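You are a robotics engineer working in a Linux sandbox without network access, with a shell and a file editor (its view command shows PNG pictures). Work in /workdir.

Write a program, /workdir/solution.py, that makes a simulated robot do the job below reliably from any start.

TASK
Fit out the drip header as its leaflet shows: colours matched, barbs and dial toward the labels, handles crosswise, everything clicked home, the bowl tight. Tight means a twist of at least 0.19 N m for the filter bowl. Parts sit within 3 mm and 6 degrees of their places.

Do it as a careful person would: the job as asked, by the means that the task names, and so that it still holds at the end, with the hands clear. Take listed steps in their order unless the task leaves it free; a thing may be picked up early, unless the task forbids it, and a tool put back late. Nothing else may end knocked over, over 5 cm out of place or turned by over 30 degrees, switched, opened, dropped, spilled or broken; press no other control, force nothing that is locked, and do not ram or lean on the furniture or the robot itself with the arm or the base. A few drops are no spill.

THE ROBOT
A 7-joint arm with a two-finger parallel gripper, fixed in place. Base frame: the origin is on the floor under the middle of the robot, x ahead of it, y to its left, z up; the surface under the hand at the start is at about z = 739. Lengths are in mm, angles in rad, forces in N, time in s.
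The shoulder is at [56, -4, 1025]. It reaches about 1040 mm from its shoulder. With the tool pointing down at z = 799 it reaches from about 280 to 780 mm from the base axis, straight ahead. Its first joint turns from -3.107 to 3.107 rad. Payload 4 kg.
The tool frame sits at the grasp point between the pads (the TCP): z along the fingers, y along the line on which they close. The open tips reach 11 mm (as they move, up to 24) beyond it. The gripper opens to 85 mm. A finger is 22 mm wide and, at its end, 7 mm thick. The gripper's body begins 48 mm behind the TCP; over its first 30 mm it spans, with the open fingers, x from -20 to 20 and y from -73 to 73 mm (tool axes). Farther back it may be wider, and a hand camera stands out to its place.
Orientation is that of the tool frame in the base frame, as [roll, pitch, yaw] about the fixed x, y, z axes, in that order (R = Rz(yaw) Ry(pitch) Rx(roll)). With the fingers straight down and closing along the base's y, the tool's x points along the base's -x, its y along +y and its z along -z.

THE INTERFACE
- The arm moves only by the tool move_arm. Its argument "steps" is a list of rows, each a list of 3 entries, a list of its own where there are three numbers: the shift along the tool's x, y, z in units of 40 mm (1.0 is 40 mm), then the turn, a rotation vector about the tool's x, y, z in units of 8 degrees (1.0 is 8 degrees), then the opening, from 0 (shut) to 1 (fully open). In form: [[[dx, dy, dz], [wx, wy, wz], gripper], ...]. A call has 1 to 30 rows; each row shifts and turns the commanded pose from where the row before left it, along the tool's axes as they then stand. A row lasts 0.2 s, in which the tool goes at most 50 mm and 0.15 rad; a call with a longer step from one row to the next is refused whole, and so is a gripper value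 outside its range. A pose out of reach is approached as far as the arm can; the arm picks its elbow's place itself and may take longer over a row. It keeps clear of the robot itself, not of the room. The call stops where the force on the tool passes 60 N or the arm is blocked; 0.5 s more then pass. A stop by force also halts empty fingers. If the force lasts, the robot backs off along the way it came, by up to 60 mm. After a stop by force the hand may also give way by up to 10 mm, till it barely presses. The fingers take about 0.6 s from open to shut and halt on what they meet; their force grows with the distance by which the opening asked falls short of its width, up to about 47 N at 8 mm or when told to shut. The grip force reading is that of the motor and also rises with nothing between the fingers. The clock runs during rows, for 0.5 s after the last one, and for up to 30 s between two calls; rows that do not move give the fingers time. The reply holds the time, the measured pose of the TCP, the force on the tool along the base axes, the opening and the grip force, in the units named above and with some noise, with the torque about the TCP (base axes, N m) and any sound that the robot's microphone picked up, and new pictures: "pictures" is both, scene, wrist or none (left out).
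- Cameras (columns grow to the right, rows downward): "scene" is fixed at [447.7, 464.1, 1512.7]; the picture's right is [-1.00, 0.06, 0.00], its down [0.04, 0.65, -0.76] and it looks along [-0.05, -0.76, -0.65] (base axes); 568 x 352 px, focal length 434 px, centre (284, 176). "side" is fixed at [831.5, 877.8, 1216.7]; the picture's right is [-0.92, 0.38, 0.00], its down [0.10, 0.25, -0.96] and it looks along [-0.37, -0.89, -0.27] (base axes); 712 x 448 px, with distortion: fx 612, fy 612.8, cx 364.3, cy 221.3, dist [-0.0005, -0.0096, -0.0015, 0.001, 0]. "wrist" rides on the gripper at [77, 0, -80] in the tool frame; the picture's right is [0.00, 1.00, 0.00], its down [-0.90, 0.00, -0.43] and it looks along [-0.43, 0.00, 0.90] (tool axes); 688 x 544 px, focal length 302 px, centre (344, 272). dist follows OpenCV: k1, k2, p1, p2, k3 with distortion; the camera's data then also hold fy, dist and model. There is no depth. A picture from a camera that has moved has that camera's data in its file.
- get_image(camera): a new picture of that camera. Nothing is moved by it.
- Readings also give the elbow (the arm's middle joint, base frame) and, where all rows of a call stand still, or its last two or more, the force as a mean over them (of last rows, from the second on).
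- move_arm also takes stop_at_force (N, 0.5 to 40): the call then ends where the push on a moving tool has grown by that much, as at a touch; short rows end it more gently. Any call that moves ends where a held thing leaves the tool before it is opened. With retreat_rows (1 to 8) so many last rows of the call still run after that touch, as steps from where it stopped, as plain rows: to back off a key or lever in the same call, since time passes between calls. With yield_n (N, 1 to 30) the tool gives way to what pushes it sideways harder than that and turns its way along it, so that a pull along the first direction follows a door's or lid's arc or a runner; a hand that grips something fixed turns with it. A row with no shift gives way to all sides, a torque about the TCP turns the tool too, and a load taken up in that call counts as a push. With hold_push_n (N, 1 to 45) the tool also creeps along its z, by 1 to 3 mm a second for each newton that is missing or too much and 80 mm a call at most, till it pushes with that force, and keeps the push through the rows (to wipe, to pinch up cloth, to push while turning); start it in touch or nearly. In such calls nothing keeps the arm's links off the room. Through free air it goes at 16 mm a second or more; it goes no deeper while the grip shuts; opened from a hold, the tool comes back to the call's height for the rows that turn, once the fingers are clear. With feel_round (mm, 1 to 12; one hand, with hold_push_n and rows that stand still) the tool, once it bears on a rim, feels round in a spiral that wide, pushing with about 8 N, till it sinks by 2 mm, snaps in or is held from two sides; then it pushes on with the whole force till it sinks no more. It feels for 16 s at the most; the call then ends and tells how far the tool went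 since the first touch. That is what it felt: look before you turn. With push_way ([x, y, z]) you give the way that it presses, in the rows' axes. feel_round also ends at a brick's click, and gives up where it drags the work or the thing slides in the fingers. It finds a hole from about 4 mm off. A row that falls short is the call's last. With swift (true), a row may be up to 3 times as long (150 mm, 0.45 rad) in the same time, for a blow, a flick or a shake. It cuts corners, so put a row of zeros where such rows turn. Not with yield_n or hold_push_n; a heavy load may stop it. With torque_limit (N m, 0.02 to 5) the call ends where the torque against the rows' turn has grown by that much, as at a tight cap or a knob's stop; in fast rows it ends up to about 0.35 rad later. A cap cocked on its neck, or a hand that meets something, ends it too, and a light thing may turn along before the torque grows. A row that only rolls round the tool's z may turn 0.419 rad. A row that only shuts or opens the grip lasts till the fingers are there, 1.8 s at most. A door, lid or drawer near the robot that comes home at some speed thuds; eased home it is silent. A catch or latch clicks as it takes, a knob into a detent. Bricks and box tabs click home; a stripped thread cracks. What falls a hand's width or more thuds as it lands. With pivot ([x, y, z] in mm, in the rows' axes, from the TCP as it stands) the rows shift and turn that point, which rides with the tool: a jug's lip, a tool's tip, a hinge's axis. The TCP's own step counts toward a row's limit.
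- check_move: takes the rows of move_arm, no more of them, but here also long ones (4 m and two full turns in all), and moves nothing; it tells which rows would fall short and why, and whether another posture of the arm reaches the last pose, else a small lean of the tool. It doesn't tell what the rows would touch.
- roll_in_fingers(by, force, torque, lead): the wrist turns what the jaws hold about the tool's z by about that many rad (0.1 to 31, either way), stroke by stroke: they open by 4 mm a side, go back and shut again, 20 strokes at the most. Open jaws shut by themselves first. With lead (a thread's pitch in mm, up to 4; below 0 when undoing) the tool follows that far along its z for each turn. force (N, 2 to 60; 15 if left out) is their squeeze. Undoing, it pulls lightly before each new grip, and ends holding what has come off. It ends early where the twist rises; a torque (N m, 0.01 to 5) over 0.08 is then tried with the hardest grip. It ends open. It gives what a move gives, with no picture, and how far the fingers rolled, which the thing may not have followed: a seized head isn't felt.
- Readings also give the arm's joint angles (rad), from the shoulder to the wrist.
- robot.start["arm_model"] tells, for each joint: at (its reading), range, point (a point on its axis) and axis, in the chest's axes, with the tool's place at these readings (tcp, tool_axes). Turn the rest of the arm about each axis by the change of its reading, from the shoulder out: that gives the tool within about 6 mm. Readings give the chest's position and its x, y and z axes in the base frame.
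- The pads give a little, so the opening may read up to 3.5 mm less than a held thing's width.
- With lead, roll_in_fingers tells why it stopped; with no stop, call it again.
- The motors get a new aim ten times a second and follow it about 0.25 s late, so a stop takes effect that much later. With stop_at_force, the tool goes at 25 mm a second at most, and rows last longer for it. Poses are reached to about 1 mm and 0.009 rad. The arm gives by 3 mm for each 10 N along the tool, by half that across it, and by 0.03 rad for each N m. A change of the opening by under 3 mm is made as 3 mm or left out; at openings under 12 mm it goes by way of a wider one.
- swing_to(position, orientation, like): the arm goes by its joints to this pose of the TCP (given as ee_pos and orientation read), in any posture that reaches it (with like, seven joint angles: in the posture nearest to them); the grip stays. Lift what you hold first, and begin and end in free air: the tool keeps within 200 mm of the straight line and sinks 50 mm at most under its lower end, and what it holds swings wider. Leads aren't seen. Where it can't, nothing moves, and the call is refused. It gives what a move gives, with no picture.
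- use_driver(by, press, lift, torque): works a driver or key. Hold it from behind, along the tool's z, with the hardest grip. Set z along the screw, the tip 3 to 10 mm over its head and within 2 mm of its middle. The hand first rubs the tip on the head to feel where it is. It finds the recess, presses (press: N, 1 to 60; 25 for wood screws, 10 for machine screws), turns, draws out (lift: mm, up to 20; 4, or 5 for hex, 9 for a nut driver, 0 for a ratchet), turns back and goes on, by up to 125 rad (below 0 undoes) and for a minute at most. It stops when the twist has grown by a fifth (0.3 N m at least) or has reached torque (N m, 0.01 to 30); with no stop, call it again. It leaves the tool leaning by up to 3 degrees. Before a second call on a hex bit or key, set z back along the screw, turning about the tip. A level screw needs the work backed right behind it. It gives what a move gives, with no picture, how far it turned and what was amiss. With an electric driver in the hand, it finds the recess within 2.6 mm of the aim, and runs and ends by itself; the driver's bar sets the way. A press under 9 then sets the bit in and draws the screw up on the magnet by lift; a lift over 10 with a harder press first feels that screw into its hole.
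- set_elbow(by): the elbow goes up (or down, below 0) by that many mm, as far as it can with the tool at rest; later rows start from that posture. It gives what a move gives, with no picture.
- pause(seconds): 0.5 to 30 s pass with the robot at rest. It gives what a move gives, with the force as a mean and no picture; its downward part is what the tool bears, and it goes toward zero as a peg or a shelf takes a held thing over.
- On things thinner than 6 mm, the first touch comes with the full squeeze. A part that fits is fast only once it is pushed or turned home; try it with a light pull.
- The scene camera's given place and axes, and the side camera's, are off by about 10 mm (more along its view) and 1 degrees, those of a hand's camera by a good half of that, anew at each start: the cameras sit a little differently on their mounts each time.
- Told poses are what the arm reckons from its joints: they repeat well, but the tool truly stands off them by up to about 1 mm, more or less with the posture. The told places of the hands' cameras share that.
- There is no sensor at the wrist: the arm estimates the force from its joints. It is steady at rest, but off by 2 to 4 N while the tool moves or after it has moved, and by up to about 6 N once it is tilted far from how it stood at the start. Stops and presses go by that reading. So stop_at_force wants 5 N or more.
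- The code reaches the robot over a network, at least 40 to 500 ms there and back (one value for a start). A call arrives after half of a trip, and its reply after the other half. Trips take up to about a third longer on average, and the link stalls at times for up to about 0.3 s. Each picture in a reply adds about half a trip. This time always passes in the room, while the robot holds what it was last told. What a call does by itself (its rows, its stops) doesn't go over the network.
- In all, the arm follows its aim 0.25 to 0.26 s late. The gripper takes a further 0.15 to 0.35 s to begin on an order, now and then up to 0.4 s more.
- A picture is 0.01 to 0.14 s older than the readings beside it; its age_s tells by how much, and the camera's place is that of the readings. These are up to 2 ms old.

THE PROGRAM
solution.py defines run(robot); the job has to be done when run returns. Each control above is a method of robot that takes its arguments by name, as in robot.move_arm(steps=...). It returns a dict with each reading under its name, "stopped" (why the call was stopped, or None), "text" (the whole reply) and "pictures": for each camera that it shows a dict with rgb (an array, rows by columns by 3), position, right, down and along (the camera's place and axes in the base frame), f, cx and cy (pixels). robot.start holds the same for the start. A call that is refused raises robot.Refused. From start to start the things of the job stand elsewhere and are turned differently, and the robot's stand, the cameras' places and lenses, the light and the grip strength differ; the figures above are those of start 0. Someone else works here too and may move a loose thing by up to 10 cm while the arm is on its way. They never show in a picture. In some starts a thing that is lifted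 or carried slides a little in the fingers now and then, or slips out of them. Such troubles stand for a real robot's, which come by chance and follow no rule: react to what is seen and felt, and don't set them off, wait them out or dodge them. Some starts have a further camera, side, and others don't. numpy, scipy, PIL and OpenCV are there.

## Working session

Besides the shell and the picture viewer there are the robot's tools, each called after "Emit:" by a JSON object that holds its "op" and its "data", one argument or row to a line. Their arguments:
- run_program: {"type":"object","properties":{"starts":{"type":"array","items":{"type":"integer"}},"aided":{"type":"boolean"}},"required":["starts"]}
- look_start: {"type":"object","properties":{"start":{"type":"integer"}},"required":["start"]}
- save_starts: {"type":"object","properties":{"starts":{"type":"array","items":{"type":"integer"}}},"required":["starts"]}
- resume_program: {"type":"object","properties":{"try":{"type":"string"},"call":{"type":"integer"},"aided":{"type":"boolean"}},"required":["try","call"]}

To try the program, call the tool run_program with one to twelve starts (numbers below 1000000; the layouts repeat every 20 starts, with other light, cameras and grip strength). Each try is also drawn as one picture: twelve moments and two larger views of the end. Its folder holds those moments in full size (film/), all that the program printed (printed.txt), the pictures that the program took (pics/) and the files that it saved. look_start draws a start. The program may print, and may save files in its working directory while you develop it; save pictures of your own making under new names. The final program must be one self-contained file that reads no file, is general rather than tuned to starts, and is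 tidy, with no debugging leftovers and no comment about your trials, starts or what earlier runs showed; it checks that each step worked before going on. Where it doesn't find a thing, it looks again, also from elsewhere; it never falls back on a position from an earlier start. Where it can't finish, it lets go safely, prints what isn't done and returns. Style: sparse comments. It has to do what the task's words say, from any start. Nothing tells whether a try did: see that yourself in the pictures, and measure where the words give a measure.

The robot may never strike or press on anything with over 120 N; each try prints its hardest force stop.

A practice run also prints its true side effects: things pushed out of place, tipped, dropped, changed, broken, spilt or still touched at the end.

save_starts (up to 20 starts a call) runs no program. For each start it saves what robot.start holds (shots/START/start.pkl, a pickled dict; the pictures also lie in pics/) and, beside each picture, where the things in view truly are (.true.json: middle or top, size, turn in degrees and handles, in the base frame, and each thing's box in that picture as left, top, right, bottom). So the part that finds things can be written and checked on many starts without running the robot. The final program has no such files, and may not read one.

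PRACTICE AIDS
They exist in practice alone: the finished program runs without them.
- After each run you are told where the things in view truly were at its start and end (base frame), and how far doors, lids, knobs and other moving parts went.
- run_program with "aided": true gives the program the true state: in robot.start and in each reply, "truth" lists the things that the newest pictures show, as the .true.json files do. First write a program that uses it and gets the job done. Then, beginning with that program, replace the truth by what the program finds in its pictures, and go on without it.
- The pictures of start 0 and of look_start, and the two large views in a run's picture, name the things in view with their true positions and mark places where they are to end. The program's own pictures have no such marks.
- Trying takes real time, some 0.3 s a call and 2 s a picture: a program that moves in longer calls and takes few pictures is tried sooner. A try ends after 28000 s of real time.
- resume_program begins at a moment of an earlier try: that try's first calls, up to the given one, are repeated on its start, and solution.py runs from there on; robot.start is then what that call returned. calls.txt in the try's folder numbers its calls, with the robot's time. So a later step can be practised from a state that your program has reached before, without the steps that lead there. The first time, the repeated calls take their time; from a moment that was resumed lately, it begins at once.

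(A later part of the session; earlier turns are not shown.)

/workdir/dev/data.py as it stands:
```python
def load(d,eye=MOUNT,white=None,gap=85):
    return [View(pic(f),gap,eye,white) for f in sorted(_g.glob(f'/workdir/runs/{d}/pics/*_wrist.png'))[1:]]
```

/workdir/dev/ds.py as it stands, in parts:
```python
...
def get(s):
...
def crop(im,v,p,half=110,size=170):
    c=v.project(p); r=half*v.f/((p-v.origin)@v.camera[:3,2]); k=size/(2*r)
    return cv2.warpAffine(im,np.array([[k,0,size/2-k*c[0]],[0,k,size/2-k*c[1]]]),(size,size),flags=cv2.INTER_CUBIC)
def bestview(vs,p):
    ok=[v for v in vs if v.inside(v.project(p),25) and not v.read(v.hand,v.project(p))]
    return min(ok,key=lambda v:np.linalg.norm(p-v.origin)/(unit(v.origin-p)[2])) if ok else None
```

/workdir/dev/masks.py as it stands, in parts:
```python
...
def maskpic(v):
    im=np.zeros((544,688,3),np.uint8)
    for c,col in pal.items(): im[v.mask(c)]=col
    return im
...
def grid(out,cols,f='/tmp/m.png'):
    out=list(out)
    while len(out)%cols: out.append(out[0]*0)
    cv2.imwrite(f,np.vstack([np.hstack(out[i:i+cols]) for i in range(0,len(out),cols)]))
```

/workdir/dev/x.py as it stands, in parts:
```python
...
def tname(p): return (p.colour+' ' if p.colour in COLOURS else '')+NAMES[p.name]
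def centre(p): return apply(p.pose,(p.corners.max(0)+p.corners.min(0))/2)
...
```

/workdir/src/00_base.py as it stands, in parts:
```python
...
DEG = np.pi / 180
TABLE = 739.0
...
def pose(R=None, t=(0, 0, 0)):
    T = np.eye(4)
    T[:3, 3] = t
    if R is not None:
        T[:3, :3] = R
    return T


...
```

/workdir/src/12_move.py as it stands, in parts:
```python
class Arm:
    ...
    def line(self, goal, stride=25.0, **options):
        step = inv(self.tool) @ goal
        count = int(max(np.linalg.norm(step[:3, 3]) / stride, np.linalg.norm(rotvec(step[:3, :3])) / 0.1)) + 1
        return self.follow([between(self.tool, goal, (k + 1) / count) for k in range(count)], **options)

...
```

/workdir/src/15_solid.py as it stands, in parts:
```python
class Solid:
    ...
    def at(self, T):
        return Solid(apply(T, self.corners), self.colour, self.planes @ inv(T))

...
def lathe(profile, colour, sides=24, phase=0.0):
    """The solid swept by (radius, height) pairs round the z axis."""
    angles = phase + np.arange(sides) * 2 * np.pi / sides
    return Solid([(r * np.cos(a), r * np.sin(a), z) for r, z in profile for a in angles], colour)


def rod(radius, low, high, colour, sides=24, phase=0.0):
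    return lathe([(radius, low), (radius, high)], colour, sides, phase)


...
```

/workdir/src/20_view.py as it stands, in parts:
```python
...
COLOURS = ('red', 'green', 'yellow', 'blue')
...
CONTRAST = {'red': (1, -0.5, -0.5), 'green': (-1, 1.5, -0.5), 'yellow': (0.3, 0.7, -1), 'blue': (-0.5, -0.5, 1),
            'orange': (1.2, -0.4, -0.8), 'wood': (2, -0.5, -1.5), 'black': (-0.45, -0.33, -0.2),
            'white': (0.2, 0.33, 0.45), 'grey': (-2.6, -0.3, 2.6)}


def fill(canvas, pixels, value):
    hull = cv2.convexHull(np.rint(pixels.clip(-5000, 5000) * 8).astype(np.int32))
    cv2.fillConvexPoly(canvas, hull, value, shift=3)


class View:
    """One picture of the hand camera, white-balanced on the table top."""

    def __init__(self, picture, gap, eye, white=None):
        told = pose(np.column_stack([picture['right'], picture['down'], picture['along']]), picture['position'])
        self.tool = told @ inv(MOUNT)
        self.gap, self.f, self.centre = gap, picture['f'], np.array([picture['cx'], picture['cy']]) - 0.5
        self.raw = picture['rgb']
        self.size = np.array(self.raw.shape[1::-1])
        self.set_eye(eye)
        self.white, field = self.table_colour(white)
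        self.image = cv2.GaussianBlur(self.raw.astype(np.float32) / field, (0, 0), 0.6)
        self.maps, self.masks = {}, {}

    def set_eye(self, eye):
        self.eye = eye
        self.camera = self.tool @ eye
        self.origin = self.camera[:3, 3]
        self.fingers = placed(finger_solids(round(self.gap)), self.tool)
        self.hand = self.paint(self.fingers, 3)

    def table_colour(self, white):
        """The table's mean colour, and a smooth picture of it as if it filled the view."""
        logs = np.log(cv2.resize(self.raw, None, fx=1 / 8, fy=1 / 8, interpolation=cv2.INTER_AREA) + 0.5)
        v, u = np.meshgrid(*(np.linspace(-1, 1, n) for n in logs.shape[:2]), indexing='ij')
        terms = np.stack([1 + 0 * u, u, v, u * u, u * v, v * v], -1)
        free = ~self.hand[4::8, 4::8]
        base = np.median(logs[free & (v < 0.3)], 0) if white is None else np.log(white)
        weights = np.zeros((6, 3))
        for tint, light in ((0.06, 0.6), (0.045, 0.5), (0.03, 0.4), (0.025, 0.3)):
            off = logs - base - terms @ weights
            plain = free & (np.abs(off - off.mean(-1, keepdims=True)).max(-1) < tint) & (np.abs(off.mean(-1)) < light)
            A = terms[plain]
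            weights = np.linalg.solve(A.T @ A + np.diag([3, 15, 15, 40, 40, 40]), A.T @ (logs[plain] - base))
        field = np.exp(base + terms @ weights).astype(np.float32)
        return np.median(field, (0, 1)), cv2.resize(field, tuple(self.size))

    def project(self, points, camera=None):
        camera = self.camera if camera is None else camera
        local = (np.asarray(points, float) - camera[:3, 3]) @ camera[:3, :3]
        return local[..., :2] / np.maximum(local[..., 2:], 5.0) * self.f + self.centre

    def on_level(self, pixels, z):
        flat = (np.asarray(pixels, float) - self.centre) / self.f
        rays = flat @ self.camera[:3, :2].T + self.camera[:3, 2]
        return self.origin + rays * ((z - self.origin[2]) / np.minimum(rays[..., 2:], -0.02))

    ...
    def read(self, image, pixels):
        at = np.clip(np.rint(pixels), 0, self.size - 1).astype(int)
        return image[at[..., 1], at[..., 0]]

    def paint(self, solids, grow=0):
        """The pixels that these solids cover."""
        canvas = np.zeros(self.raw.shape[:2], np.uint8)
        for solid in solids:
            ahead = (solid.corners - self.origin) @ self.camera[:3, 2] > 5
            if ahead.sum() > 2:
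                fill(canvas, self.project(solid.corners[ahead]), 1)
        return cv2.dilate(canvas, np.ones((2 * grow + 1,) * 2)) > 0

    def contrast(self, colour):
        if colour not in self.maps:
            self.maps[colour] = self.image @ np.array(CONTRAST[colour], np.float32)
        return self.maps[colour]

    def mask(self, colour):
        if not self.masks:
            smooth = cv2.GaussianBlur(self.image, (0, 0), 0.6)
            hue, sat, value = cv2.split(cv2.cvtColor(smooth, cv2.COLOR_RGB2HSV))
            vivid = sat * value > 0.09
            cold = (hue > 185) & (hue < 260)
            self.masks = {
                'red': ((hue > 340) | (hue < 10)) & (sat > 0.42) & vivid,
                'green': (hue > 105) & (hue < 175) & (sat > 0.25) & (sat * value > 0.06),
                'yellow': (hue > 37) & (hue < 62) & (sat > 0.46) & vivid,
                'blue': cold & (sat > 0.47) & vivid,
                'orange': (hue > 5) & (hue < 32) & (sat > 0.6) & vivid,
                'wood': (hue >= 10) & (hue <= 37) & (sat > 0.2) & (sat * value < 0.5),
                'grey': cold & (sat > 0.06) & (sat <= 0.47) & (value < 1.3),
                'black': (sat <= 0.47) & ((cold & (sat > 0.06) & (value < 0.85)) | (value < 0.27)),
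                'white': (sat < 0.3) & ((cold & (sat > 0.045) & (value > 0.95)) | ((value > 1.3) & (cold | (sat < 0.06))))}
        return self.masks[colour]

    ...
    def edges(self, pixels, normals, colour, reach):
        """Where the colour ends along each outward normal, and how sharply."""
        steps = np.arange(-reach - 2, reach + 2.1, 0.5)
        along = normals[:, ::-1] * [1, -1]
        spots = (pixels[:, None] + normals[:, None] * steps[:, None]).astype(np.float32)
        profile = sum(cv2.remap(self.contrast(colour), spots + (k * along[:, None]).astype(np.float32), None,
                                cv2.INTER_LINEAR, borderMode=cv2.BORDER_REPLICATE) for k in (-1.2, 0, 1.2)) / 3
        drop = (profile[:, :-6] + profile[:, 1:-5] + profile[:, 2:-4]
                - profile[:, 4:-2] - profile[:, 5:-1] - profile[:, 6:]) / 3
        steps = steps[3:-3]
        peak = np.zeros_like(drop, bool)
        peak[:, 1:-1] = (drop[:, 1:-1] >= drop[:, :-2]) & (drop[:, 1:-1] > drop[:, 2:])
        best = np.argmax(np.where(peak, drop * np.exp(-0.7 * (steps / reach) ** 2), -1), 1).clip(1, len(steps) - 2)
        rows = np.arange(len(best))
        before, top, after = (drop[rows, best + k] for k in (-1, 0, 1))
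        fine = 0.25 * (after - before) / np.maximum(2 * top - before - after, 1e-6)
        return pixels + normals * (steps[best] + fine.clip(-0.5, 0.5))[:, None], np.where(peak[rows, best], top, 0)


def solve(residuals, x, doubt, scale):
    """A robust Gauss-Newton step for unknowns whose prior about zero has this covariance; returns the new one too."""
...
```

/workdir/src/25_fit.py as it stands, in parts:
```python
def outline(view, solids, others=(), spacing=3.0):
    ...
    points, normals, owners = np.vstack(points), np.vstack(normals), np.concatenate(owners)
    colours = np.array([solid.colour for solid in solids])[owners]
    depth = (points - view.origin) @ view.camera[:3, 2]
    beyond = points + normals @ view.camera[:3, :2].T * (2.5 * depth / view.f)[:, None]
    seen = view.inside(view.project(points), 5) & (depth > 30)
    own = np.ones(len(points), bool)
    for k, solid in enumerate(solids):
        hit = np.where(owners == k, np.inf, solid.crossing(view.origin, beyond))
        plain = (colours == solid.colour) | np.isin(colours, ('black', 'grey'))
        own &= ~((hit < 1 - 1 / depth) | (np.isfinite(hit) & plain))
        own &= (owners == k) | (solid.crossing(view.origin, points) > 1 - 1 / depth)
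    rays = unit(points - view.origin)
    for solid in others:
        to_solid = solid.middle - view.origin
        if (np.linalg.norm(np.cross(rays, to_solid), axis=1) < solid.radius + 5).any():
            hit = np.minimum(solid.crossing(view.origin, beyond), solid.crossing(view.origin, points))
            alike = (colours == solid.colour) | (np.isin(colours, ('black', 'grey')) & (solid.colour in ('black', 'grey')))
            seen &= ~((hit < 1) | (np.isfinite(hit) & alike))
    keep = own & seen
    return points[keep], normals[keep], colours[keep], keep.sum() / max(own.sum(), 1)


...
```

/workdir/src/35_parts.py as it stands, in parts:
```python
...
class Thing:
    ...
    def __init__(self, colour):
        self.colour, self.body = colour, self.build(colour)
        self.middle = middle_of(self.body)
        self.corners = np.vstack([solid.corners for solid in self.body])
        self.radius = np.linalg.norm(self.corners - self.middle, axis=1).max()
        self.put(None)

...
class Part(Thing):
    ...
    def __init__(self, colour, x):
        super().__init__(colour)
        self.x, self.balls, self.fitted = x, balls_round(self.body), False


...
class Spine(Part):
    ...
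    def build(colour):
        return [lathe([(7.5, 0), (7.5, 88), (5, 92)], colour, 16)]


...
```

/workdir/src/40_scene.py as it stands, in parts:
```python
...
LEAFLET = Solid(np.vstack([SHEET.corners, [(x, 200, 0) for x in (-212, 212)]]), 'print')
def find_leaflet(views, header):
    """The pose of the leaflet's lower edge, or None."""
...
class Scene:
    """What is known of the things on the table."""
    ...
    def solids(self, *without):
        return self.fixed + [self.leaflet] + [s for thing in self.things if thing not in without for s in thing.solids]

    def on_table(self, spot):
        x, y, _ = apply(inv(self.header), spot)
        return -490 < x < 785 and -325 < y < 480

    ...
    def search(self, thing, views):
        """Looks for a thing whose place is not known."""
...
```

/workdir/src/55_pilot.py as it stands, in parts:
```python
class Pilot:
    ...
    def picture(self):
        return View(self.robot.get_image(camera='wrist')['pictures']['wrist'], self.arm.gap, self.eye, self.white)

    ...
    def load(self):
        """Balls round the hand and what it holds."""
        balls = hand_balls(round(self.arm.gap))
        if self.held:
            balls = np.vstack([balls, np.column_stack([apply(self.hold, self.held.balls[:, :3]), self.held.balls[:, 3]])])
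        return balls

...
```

```bash
cd /workdir; cat > /tmp/a.py <<'E'
exec(open('/workdir/dev/ds.py').read())
print(S)
H,eye,vs,near,th=get(32)
grid([gam(v,0.8) for v in [vs[1],vs[3],vs[5],vs[8]]],2)
E
python3 /tmp/a.py
```

```text
[0, 5, 6, 10, 13, 14, 21, 22, 23, 24, 27, 28, 29, 30, 31, 32, 35, 36, 37, 38, 39]
```

View /tmp/m.png

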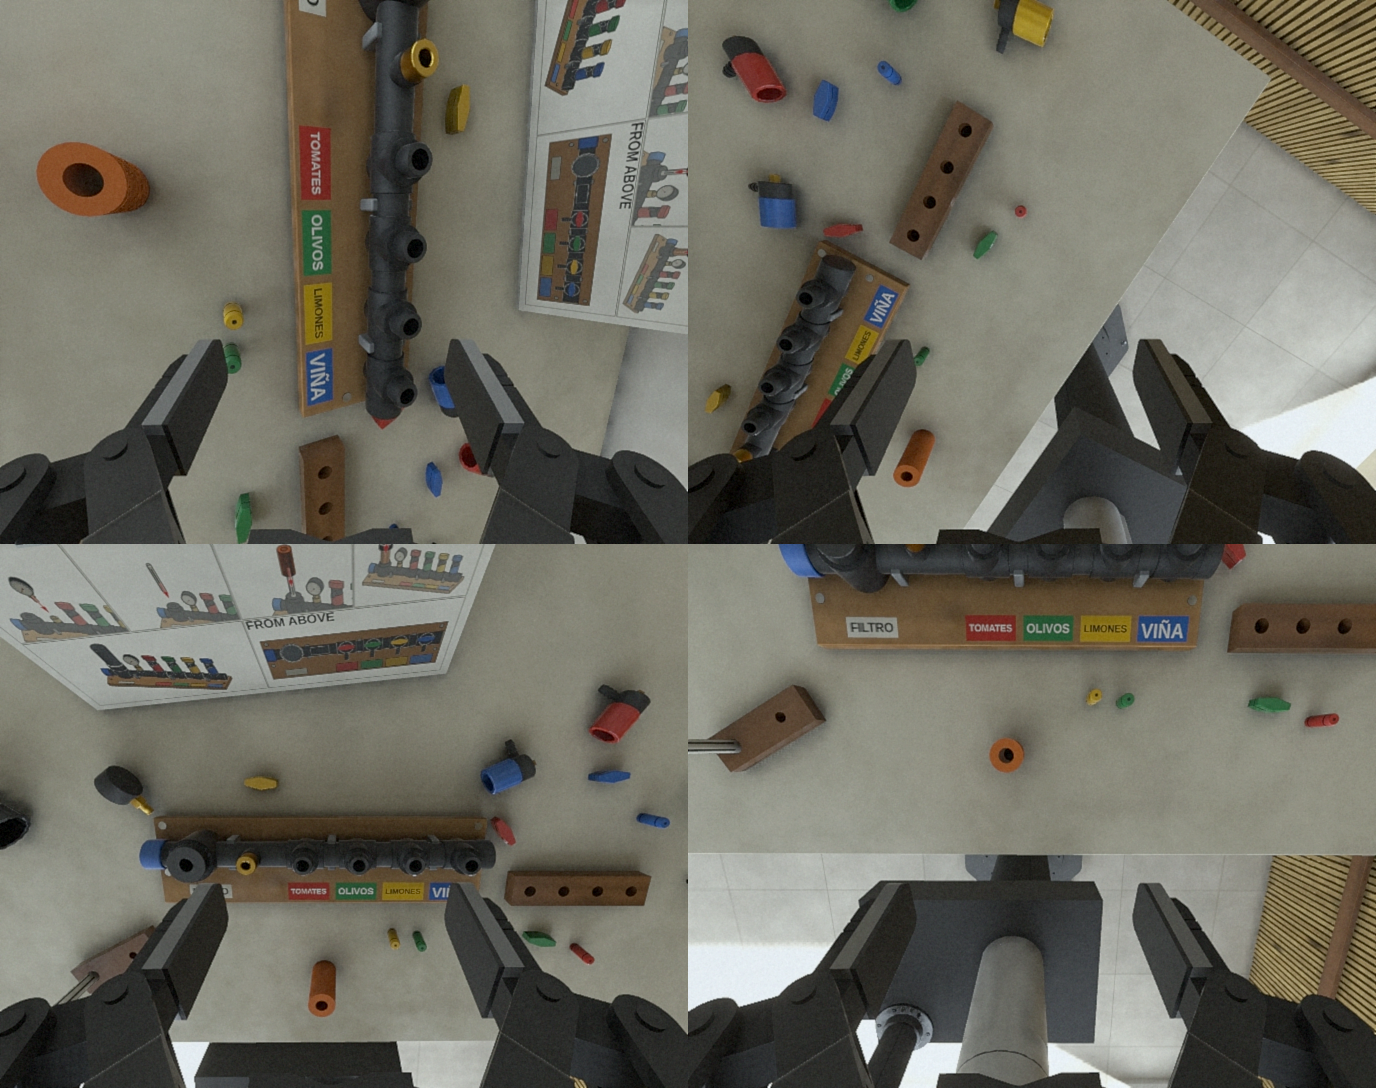

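```bash
cd /workdir; ls -la --time-style=full-iso runs/010_start3*/survey.txt runs/010_start3*/cal.pkl | cut -c35-; cat > dev/ev.py <<'E'
# search evaluation on the survey data
exec(open('/workdir/dev/ds.py').read())
def ev(s):
    H,eye,vs,near,th=get(s)
    w=np.median([v.white for v in vs],0)
    vs=[View(v.picture,v.gap,eye,w) for v in vs] if hasattr(vs[0],'picture') else vs
    sc=Scene(H,list(COLOURS)); L=find_leaflet(vs,H); sc.leaflet=LEAFLET.at(L); line=[]; t0=time.process_time()
    for p in sc.things: sc.search(p,vs)
    for p in sc.things:
        if p.pose is None: line.append(f'{p} MISSING'); continue
        if p in sc.racks: continue
        tr=th.get(tname(p)); 
        e=np.linalg.norm(centre(p)-tr['centre']) if tr else -1
        if e>2.5 or e<0: line.append(f"{p} e{e:.1f} t{round(np.arccos(p.pose[2,2])/DEG)}/{tr and tr['tilt']}")
    print(s,f'{time.process_time()-t0:.0f}s','; '.join(line),flush=True)
if __name__=='__main__':
    for s in (list(map(int,sys.argv[1:])) or S): ev(s)
E
export OMP_NUM_THREADS=1 OPENBLAS_NUM_THREADS=1; (python3 dev/ev.py 0 5 6 10 13 14 21 22 23 24 27 > /tmp/e1.txt 2>&1 &  python3 dev/ev.py 28 29 30 31 32 35 36 37 38 39 > /tmp/e2.txt 2>&1; wait); cat /tmp/e1.txt /tmp/e2.txt
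```

```text
12-30 05:48:38.784959851 +0000 runs/010_start31/cal.pkl
12-30 05:45:43.396317087 +0000 runs/010_start31/survey.txt
12-30 05:48:40.663996251 +0000 runs/010_start32/cal.pkl
12-30 05:45:40.035398100 +0000 runs/010_start32/survey.txt
12-30 05:49:56.311141361 +0000 runs/010_start35/cal.pkl
12-30 05:46:38.958985589 +0000 runs/010_start35/survey.txt
12-30 05:49:33.191897015 +0000 runs/010_start36/cal.pkl
12-30 05:46:34.357185395 +0000 runs/010_start36/survey.txt
12-30 05:50:09.921743589 +0000 runs/010_start37/cal.pkl
12-30 05:46:37.278623022 +0000 runs/010_start37/survey.txt
12-30 05:49:25.408856217 +0000 runs/010_start38/cal.pkl
12-30 05:45:41.815251516 +0000 runs/010_start38/survey.txt
12-30 05:48:51.176934802 +0000 runs/010_start39/cal.pkl
12-30 05:45:37.587139996 +0000 runs/010_start39/survey.txt
0 22s spine MISSING
5 25s spine e14.4 t0/0
6 20s spine MISSING
10 32s long rack MISSING; short rack MISSING; disc pack MISSING; bowl MISSING; gauge MISSING; spine e874.8 t85/0; yellow cartridge MISSING
13 19s spine e277.1 t90/0
14 23s bowl MISSING; spine MISSING
21 26s spine MISSING
22 25s spine MISSING
23 32s long rack MISSING; disc pack e2.5 t0/0; bowl MISSING; spine MISSING
24 30s bowl MISSING; spine MISSING; yellow cartridge MISSING
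27 28s bowl MISSING; spine MISSING
28 25s spine MISSING
29 28s bowl MISSING; spine MISSING
30 30s green tap e2.6 t90/90; spine MISSING
31 29s long rack MISSING; yellow tap e14.5 t92/90; spine MISSING
32 24s spine MISSING
35 25s bowl MISSING; spine MISSING
36 32s gauge MISSING; spine MISSING
37 31s spine e701.6 t83/0; yellow cartridge MISSING
38 31s green tap e2.9 t91/90; spine MISSING; yellow cartridge e2.6 t0/0
39 26s green tap e16.1 t90/90; bowl MISSING; spine MISSING; red cartridge MISSING
```

```bash
cd /workdir; cat > /tmp/a.py <<'E'
exec(open('/workdir/dev/ds.py').read())
out=[]
name=sys.argv[1]
for s in S:
    H,eye,vs,near,th=get(s)
    if name not in th: continue
    c=np.array(th[name]['centre']); v=bestview(vs,c)
    if v is None: continue
    a=crop(gam(v,0.7),v,c,100,150); cv2.putText(a,str(s),(2,14),0,0.5,(0,0,255),1)
    out+=[np.hstack([a,crop(maskpic(v),v,c,100,150)])]
grid(out,5,sys.argv[2])
E
python3 /tmp/a.py 'filter bowl' /tmp/m.png & python3 /tmp/a.py 'filter spine' /tmp/m2.png; wait
```

```text
(no output)
```

View /tmp/m.png

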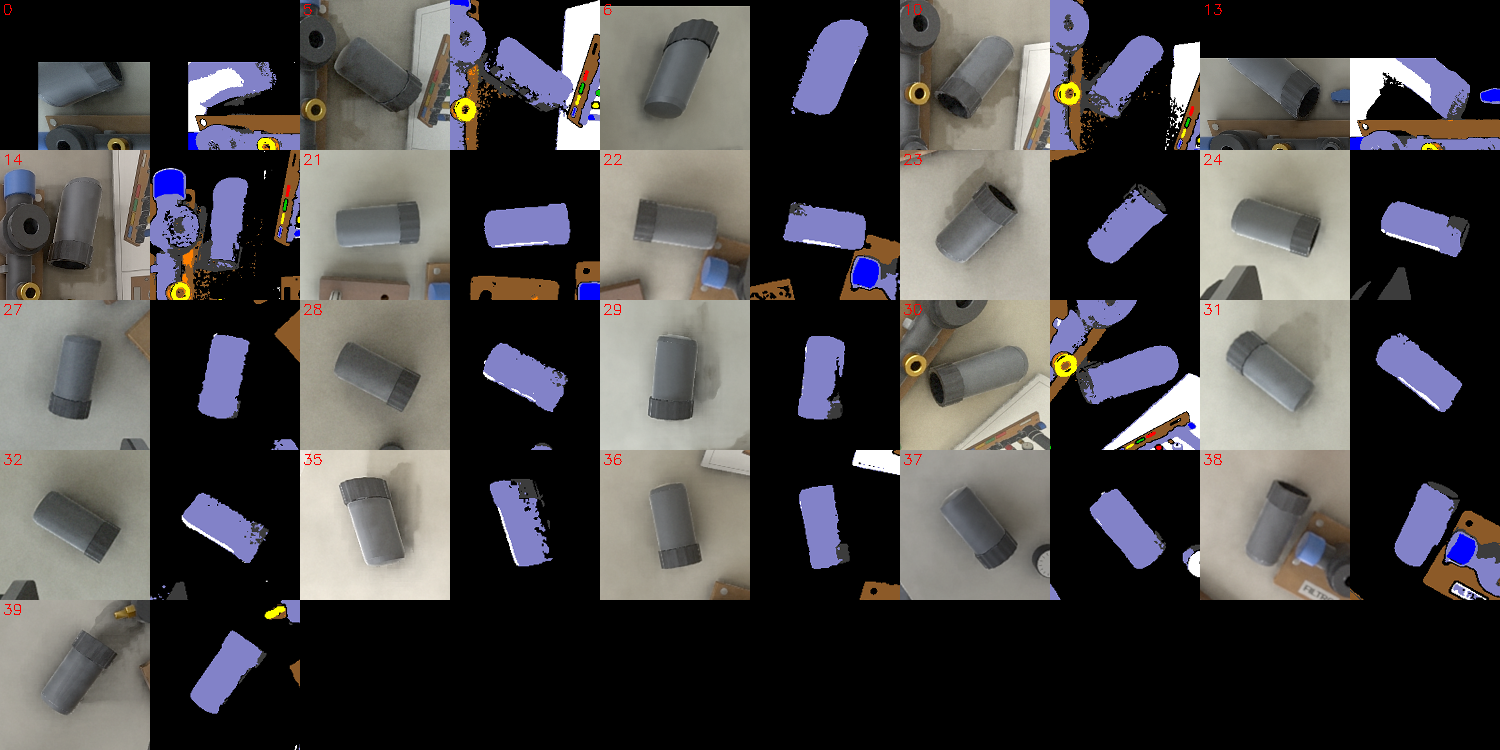

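View /tmp/m2.png

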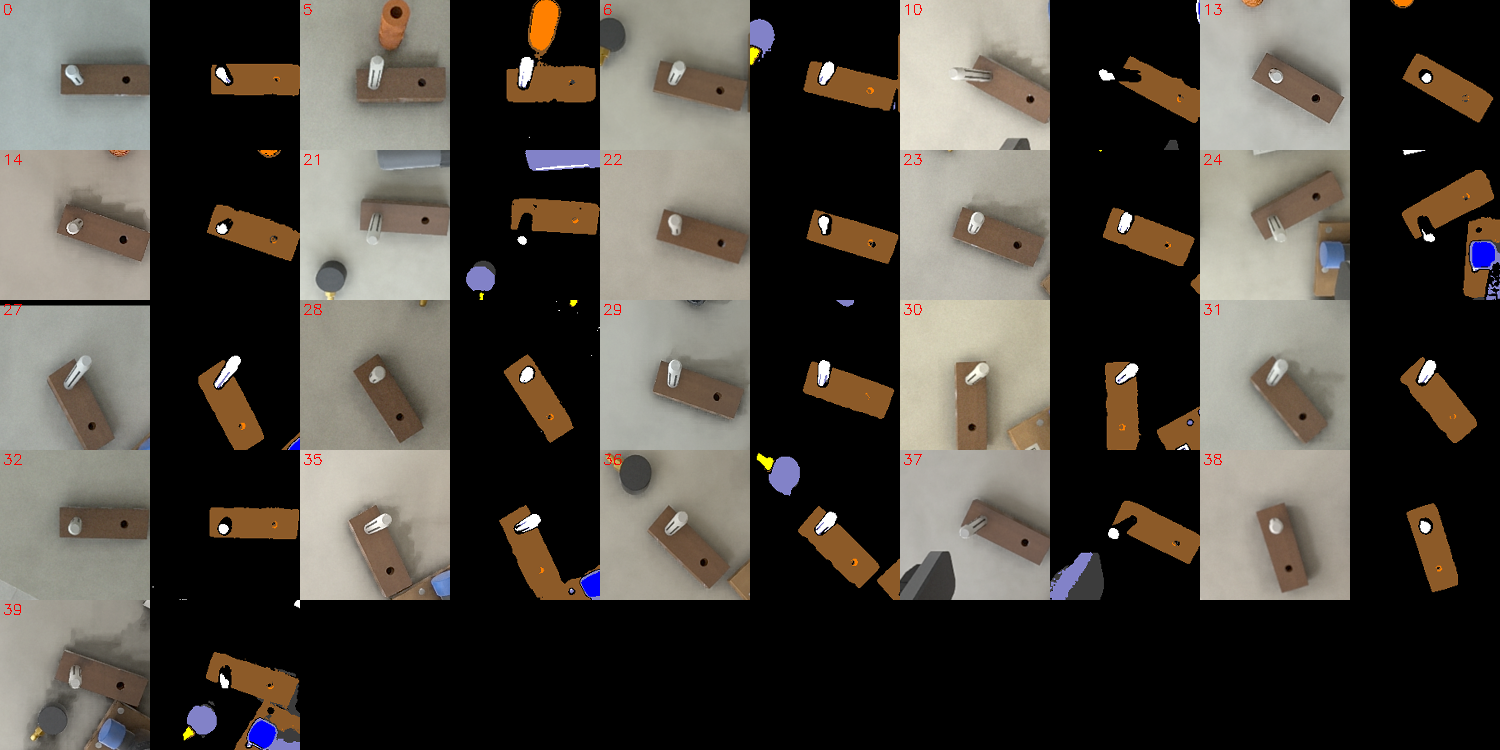

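```bash
cd /workdir; cp -r src src_v1; python3 - <<'E'
import re
p='src/20_view.py'; s=open(p).read()
s=s.replace("""            'white': (0.2, 0.33, 0.45), 'grey': (-2.6, -0.3, 2.6)}
""","""            'white': (0.2, 0.33, 0.45), 'pale': (0.2, 0.33, 0.45), 'grey': (-2.6, -0.3, 2.6)}
# Materials that can't be told apart where they meet. Pale is white that may lie in shade.
KIN = collections.defaultdict(tuple, {a: pair for pair in (('black', 'grey'), ('white', 'pale'), ('wood', 'orange')) for a in pair})


def alike(a, b):
    return a == b or a in KIN[b]
""")
s=s.replace("pixels.clip(-5000, 5000)","pixels.clip(-20000, 20000)")
s=s.replace("def __init__(self, picture, gap, eye, white=None):","def __init__(self, picture, gap, eye, scene=None):")
s=s.replace("""        self.raw = picture['rgb']
        self.size = np.array(self.raw.shape[1::-1])
        self.set_eye(eye)
        self.white, field = self.table_colour(white)
        self.image = cv2.GaussianBlur(self.raw.astype(np.float32) / field, (0, 0), 0.6)
        self.maps, self.masks = {}, {}
""","""        self.raw = picture['rgb']
        self.size = np.array(self.raw.shape[1::-1])
        self.set_eye(eye)
        self.balance(scene)
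""")
a=s.index("    def table_colour"); b=s.index("    def project")
s=s[:a]+'''    def balance(self, scene):
        """Divides the picture by a smooth one of the bare table."""
        logs = np.log(cv2.resize(self.raw, None, fx=1 / 8, fy=1 / 8, interpolation=cv2.INTER_AREA) + 0.5)
        v, u = np.meshgrid(*(np.linspace(-1, 1, n) for n in logs.shape[:2]), indexing='ij')
        terms = np.stack([1 + 0 * u, u, v, u * u, u * v, v * v], -1)
        pixels = (np.stack([u, v], -1) + 1) / 2 * (self.size - 8) + 4
        free = ~self.read(self.hand, pixels)
        if scene:
            bare = scene.on_table(self.on_level(pixels, TABLE)) & ~self.read(self.paint(scene.solids(), 4), pixels)
            free &= bare | ((free & bare).sum() < 30)
        base = np.log(scene.white) if scene and scene.white is not None else np.median(logs[free & (scene is not None or v < 0.3)], 0)
        weights = np.zeros((6, 3))
        for tint, light in ((0.06, 0.6), (0.045, 0.5), (0.03, 0.4), (0.025, 0.3)):
            off = logs - base - terms @ weights
            plain = free & (np.abs(off - off.mean(-1, keepdims=True)).max(-1) < tint) & (np.abs(off.mean(-1)) < light)
            A = terms[plain]
            weights = np.linalg.solve(A.T @ A + np.diag([3, 15, 15, 40, 40, 40]), A.T @ (logs[plain] - base))
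        field = np.exp(base + terms @ weights).astype(np.float32)
        self.white, self.masks = np.median(field[free], 0), {}
        self.image = cv2.GaussianBlur(self.raw / cv2.resize(field, tuple(self.size)), (0, 0), 0.6)

'''+s[b:]
a=s.index("    def paint"); b=s.index("    def mask")
s=s[:a]+'''    def shadow_of(self, solid):
        """Pixels whose hull is the picture of a solid, also of one that reaches behind the camera."""
        corners, depth = solid.corners, (solid.corners - self.origin) @ self.camera[:3, 2] - 15
        ahead = depth > 0
        if not ahead.all():
            share = (depth[ahead, None] / (depth[ahead, None] - depth[~ahead]))[..., None]
            corners = np.vstack([corners[ahead], *(corners[ahead, None] * (1 - share) + corners[~ahead] * share)])
        return self.project(corners)

    def paint(self, solids, grow=0):
        """The pixels that these solids cover."""
        canvas = np.zeros(self.raw.shape[:2], np.uint8)
        for solid in solids:
            fill(canvas, self.shadow_of(solid), 1)
        return cv2.dilate(canvas, np.ones((2 * grow + 1,) * 2)) > 0

'''+s[b:]
s=s.replace("""def fill(canvas, pixels, value):
    hull = cv2.convexHull(np.rint(pixels.clip(-20000, 20000) * 8).astype(np.int32))
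    cv2.fillConvexPoly(canvas, hull, value, shift=3)
""","""def fill(canvas, pixels, value):
    if len(pixels):
        cv2.fillConvexPoly(canvas, cv2.convexHull(np.rint(pixels.clip(-20000, 20000) * 8).astype(np.int32)), value, shift=3)
""")
s=s.replace("        return self.masks[colour]","            self.masks['pale'] = self.masks['white']\n        return self.masks[colour]")
s=s.replace("""        profile = sum(cv2.remap(self.contrast(colour), spots + (k * along[:, None]).astype(np.float32), None,
                                cv2.INTER_LINEAR, borderMode=cv2.BORDER_REPLICATE) for k in (-1.2, 0, 1.2)) / 3
""","""        profile = sum(cv2.remap(self.image, spots + (k * along[:, None]).astype(np.float32), None, cv2.INTER_LINEAR,
                                borderMode=cv2.BORDER_REPLICATE) for k in (-1.2, 0, 1.2)) @ CONTRAST[colour] / 3
""")
s=s.replace("shadow_of","cast")
open(p,'w').write(s)

p='src/25_fit.py'; s=open(p).read()
s=s.replace("plain = (colours == solid.colour) | np.isin(colours, ('black', 'grey'))","plain = np.isin(colours, (solid.colour, *KIN[solid.colour], 'black', 'grey'))")
s=s.replace("""            alike = (colours == solid.colour) | (np.isin(colours, ('black', 'grey')) & (solid.colour in ('black', 'grey')))
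            seen &= ~((hit < 1) | (np.isfinite(hit) & alike))""","""            seen &= ~((hit < 1) | (np.isfinite(hit) & np.isin(colours, (solid.colour, *KIN[solid.colour]))))""")
open(p,'w').write(s)

p='src/35_parts.py'; s=open(p).read()
s=s.replace("return [lathe([(7.5, 0), (7.5, 88), (5, 92)], colour, 16)]","return [rod(7.5, 0, 84, 'pale', 16), lathe([(7.5, 84), (7.5, 88), (5, 92)], colour, 16)]")
open(p,'w').write(s)
E
cat > /tmp/a.py <<'E'
exec(open('/workdir/dev/ds.py').read())
out=[]
name='filter spine'
for s in S:
    H,eye,vs,near,th=get(s)
    if name not in th or not near: continue
    c=np.array(th[name]['centre']); v=bestview(near,c)
    if v is None: continue
    a=crop(gam(v,0.8),v,c,55,200); cv2.putText(a,str(s),(2,14),0,0.5,(0,0,255),1)
    out+=[np.hstack([a,crop(maskpic(v),v,c,55,200)])]
for s in (0,5,13,14):
    for f,n,c in pickle.load(open(f'dev/drop_{s}.pkl','rb')):
        if 'spine' in n:
            H,eye=get(s)[:2]; v=View(pic(f),70,eye); c=np.array(c); out+=[np.hstack([crop(gam(v,0.8),v,c,55,200),crop(maskpic(v),v,c,55,200)])]
grid(out,4)
E
python3 /tmp/a.py
```

```text
(no output)
```

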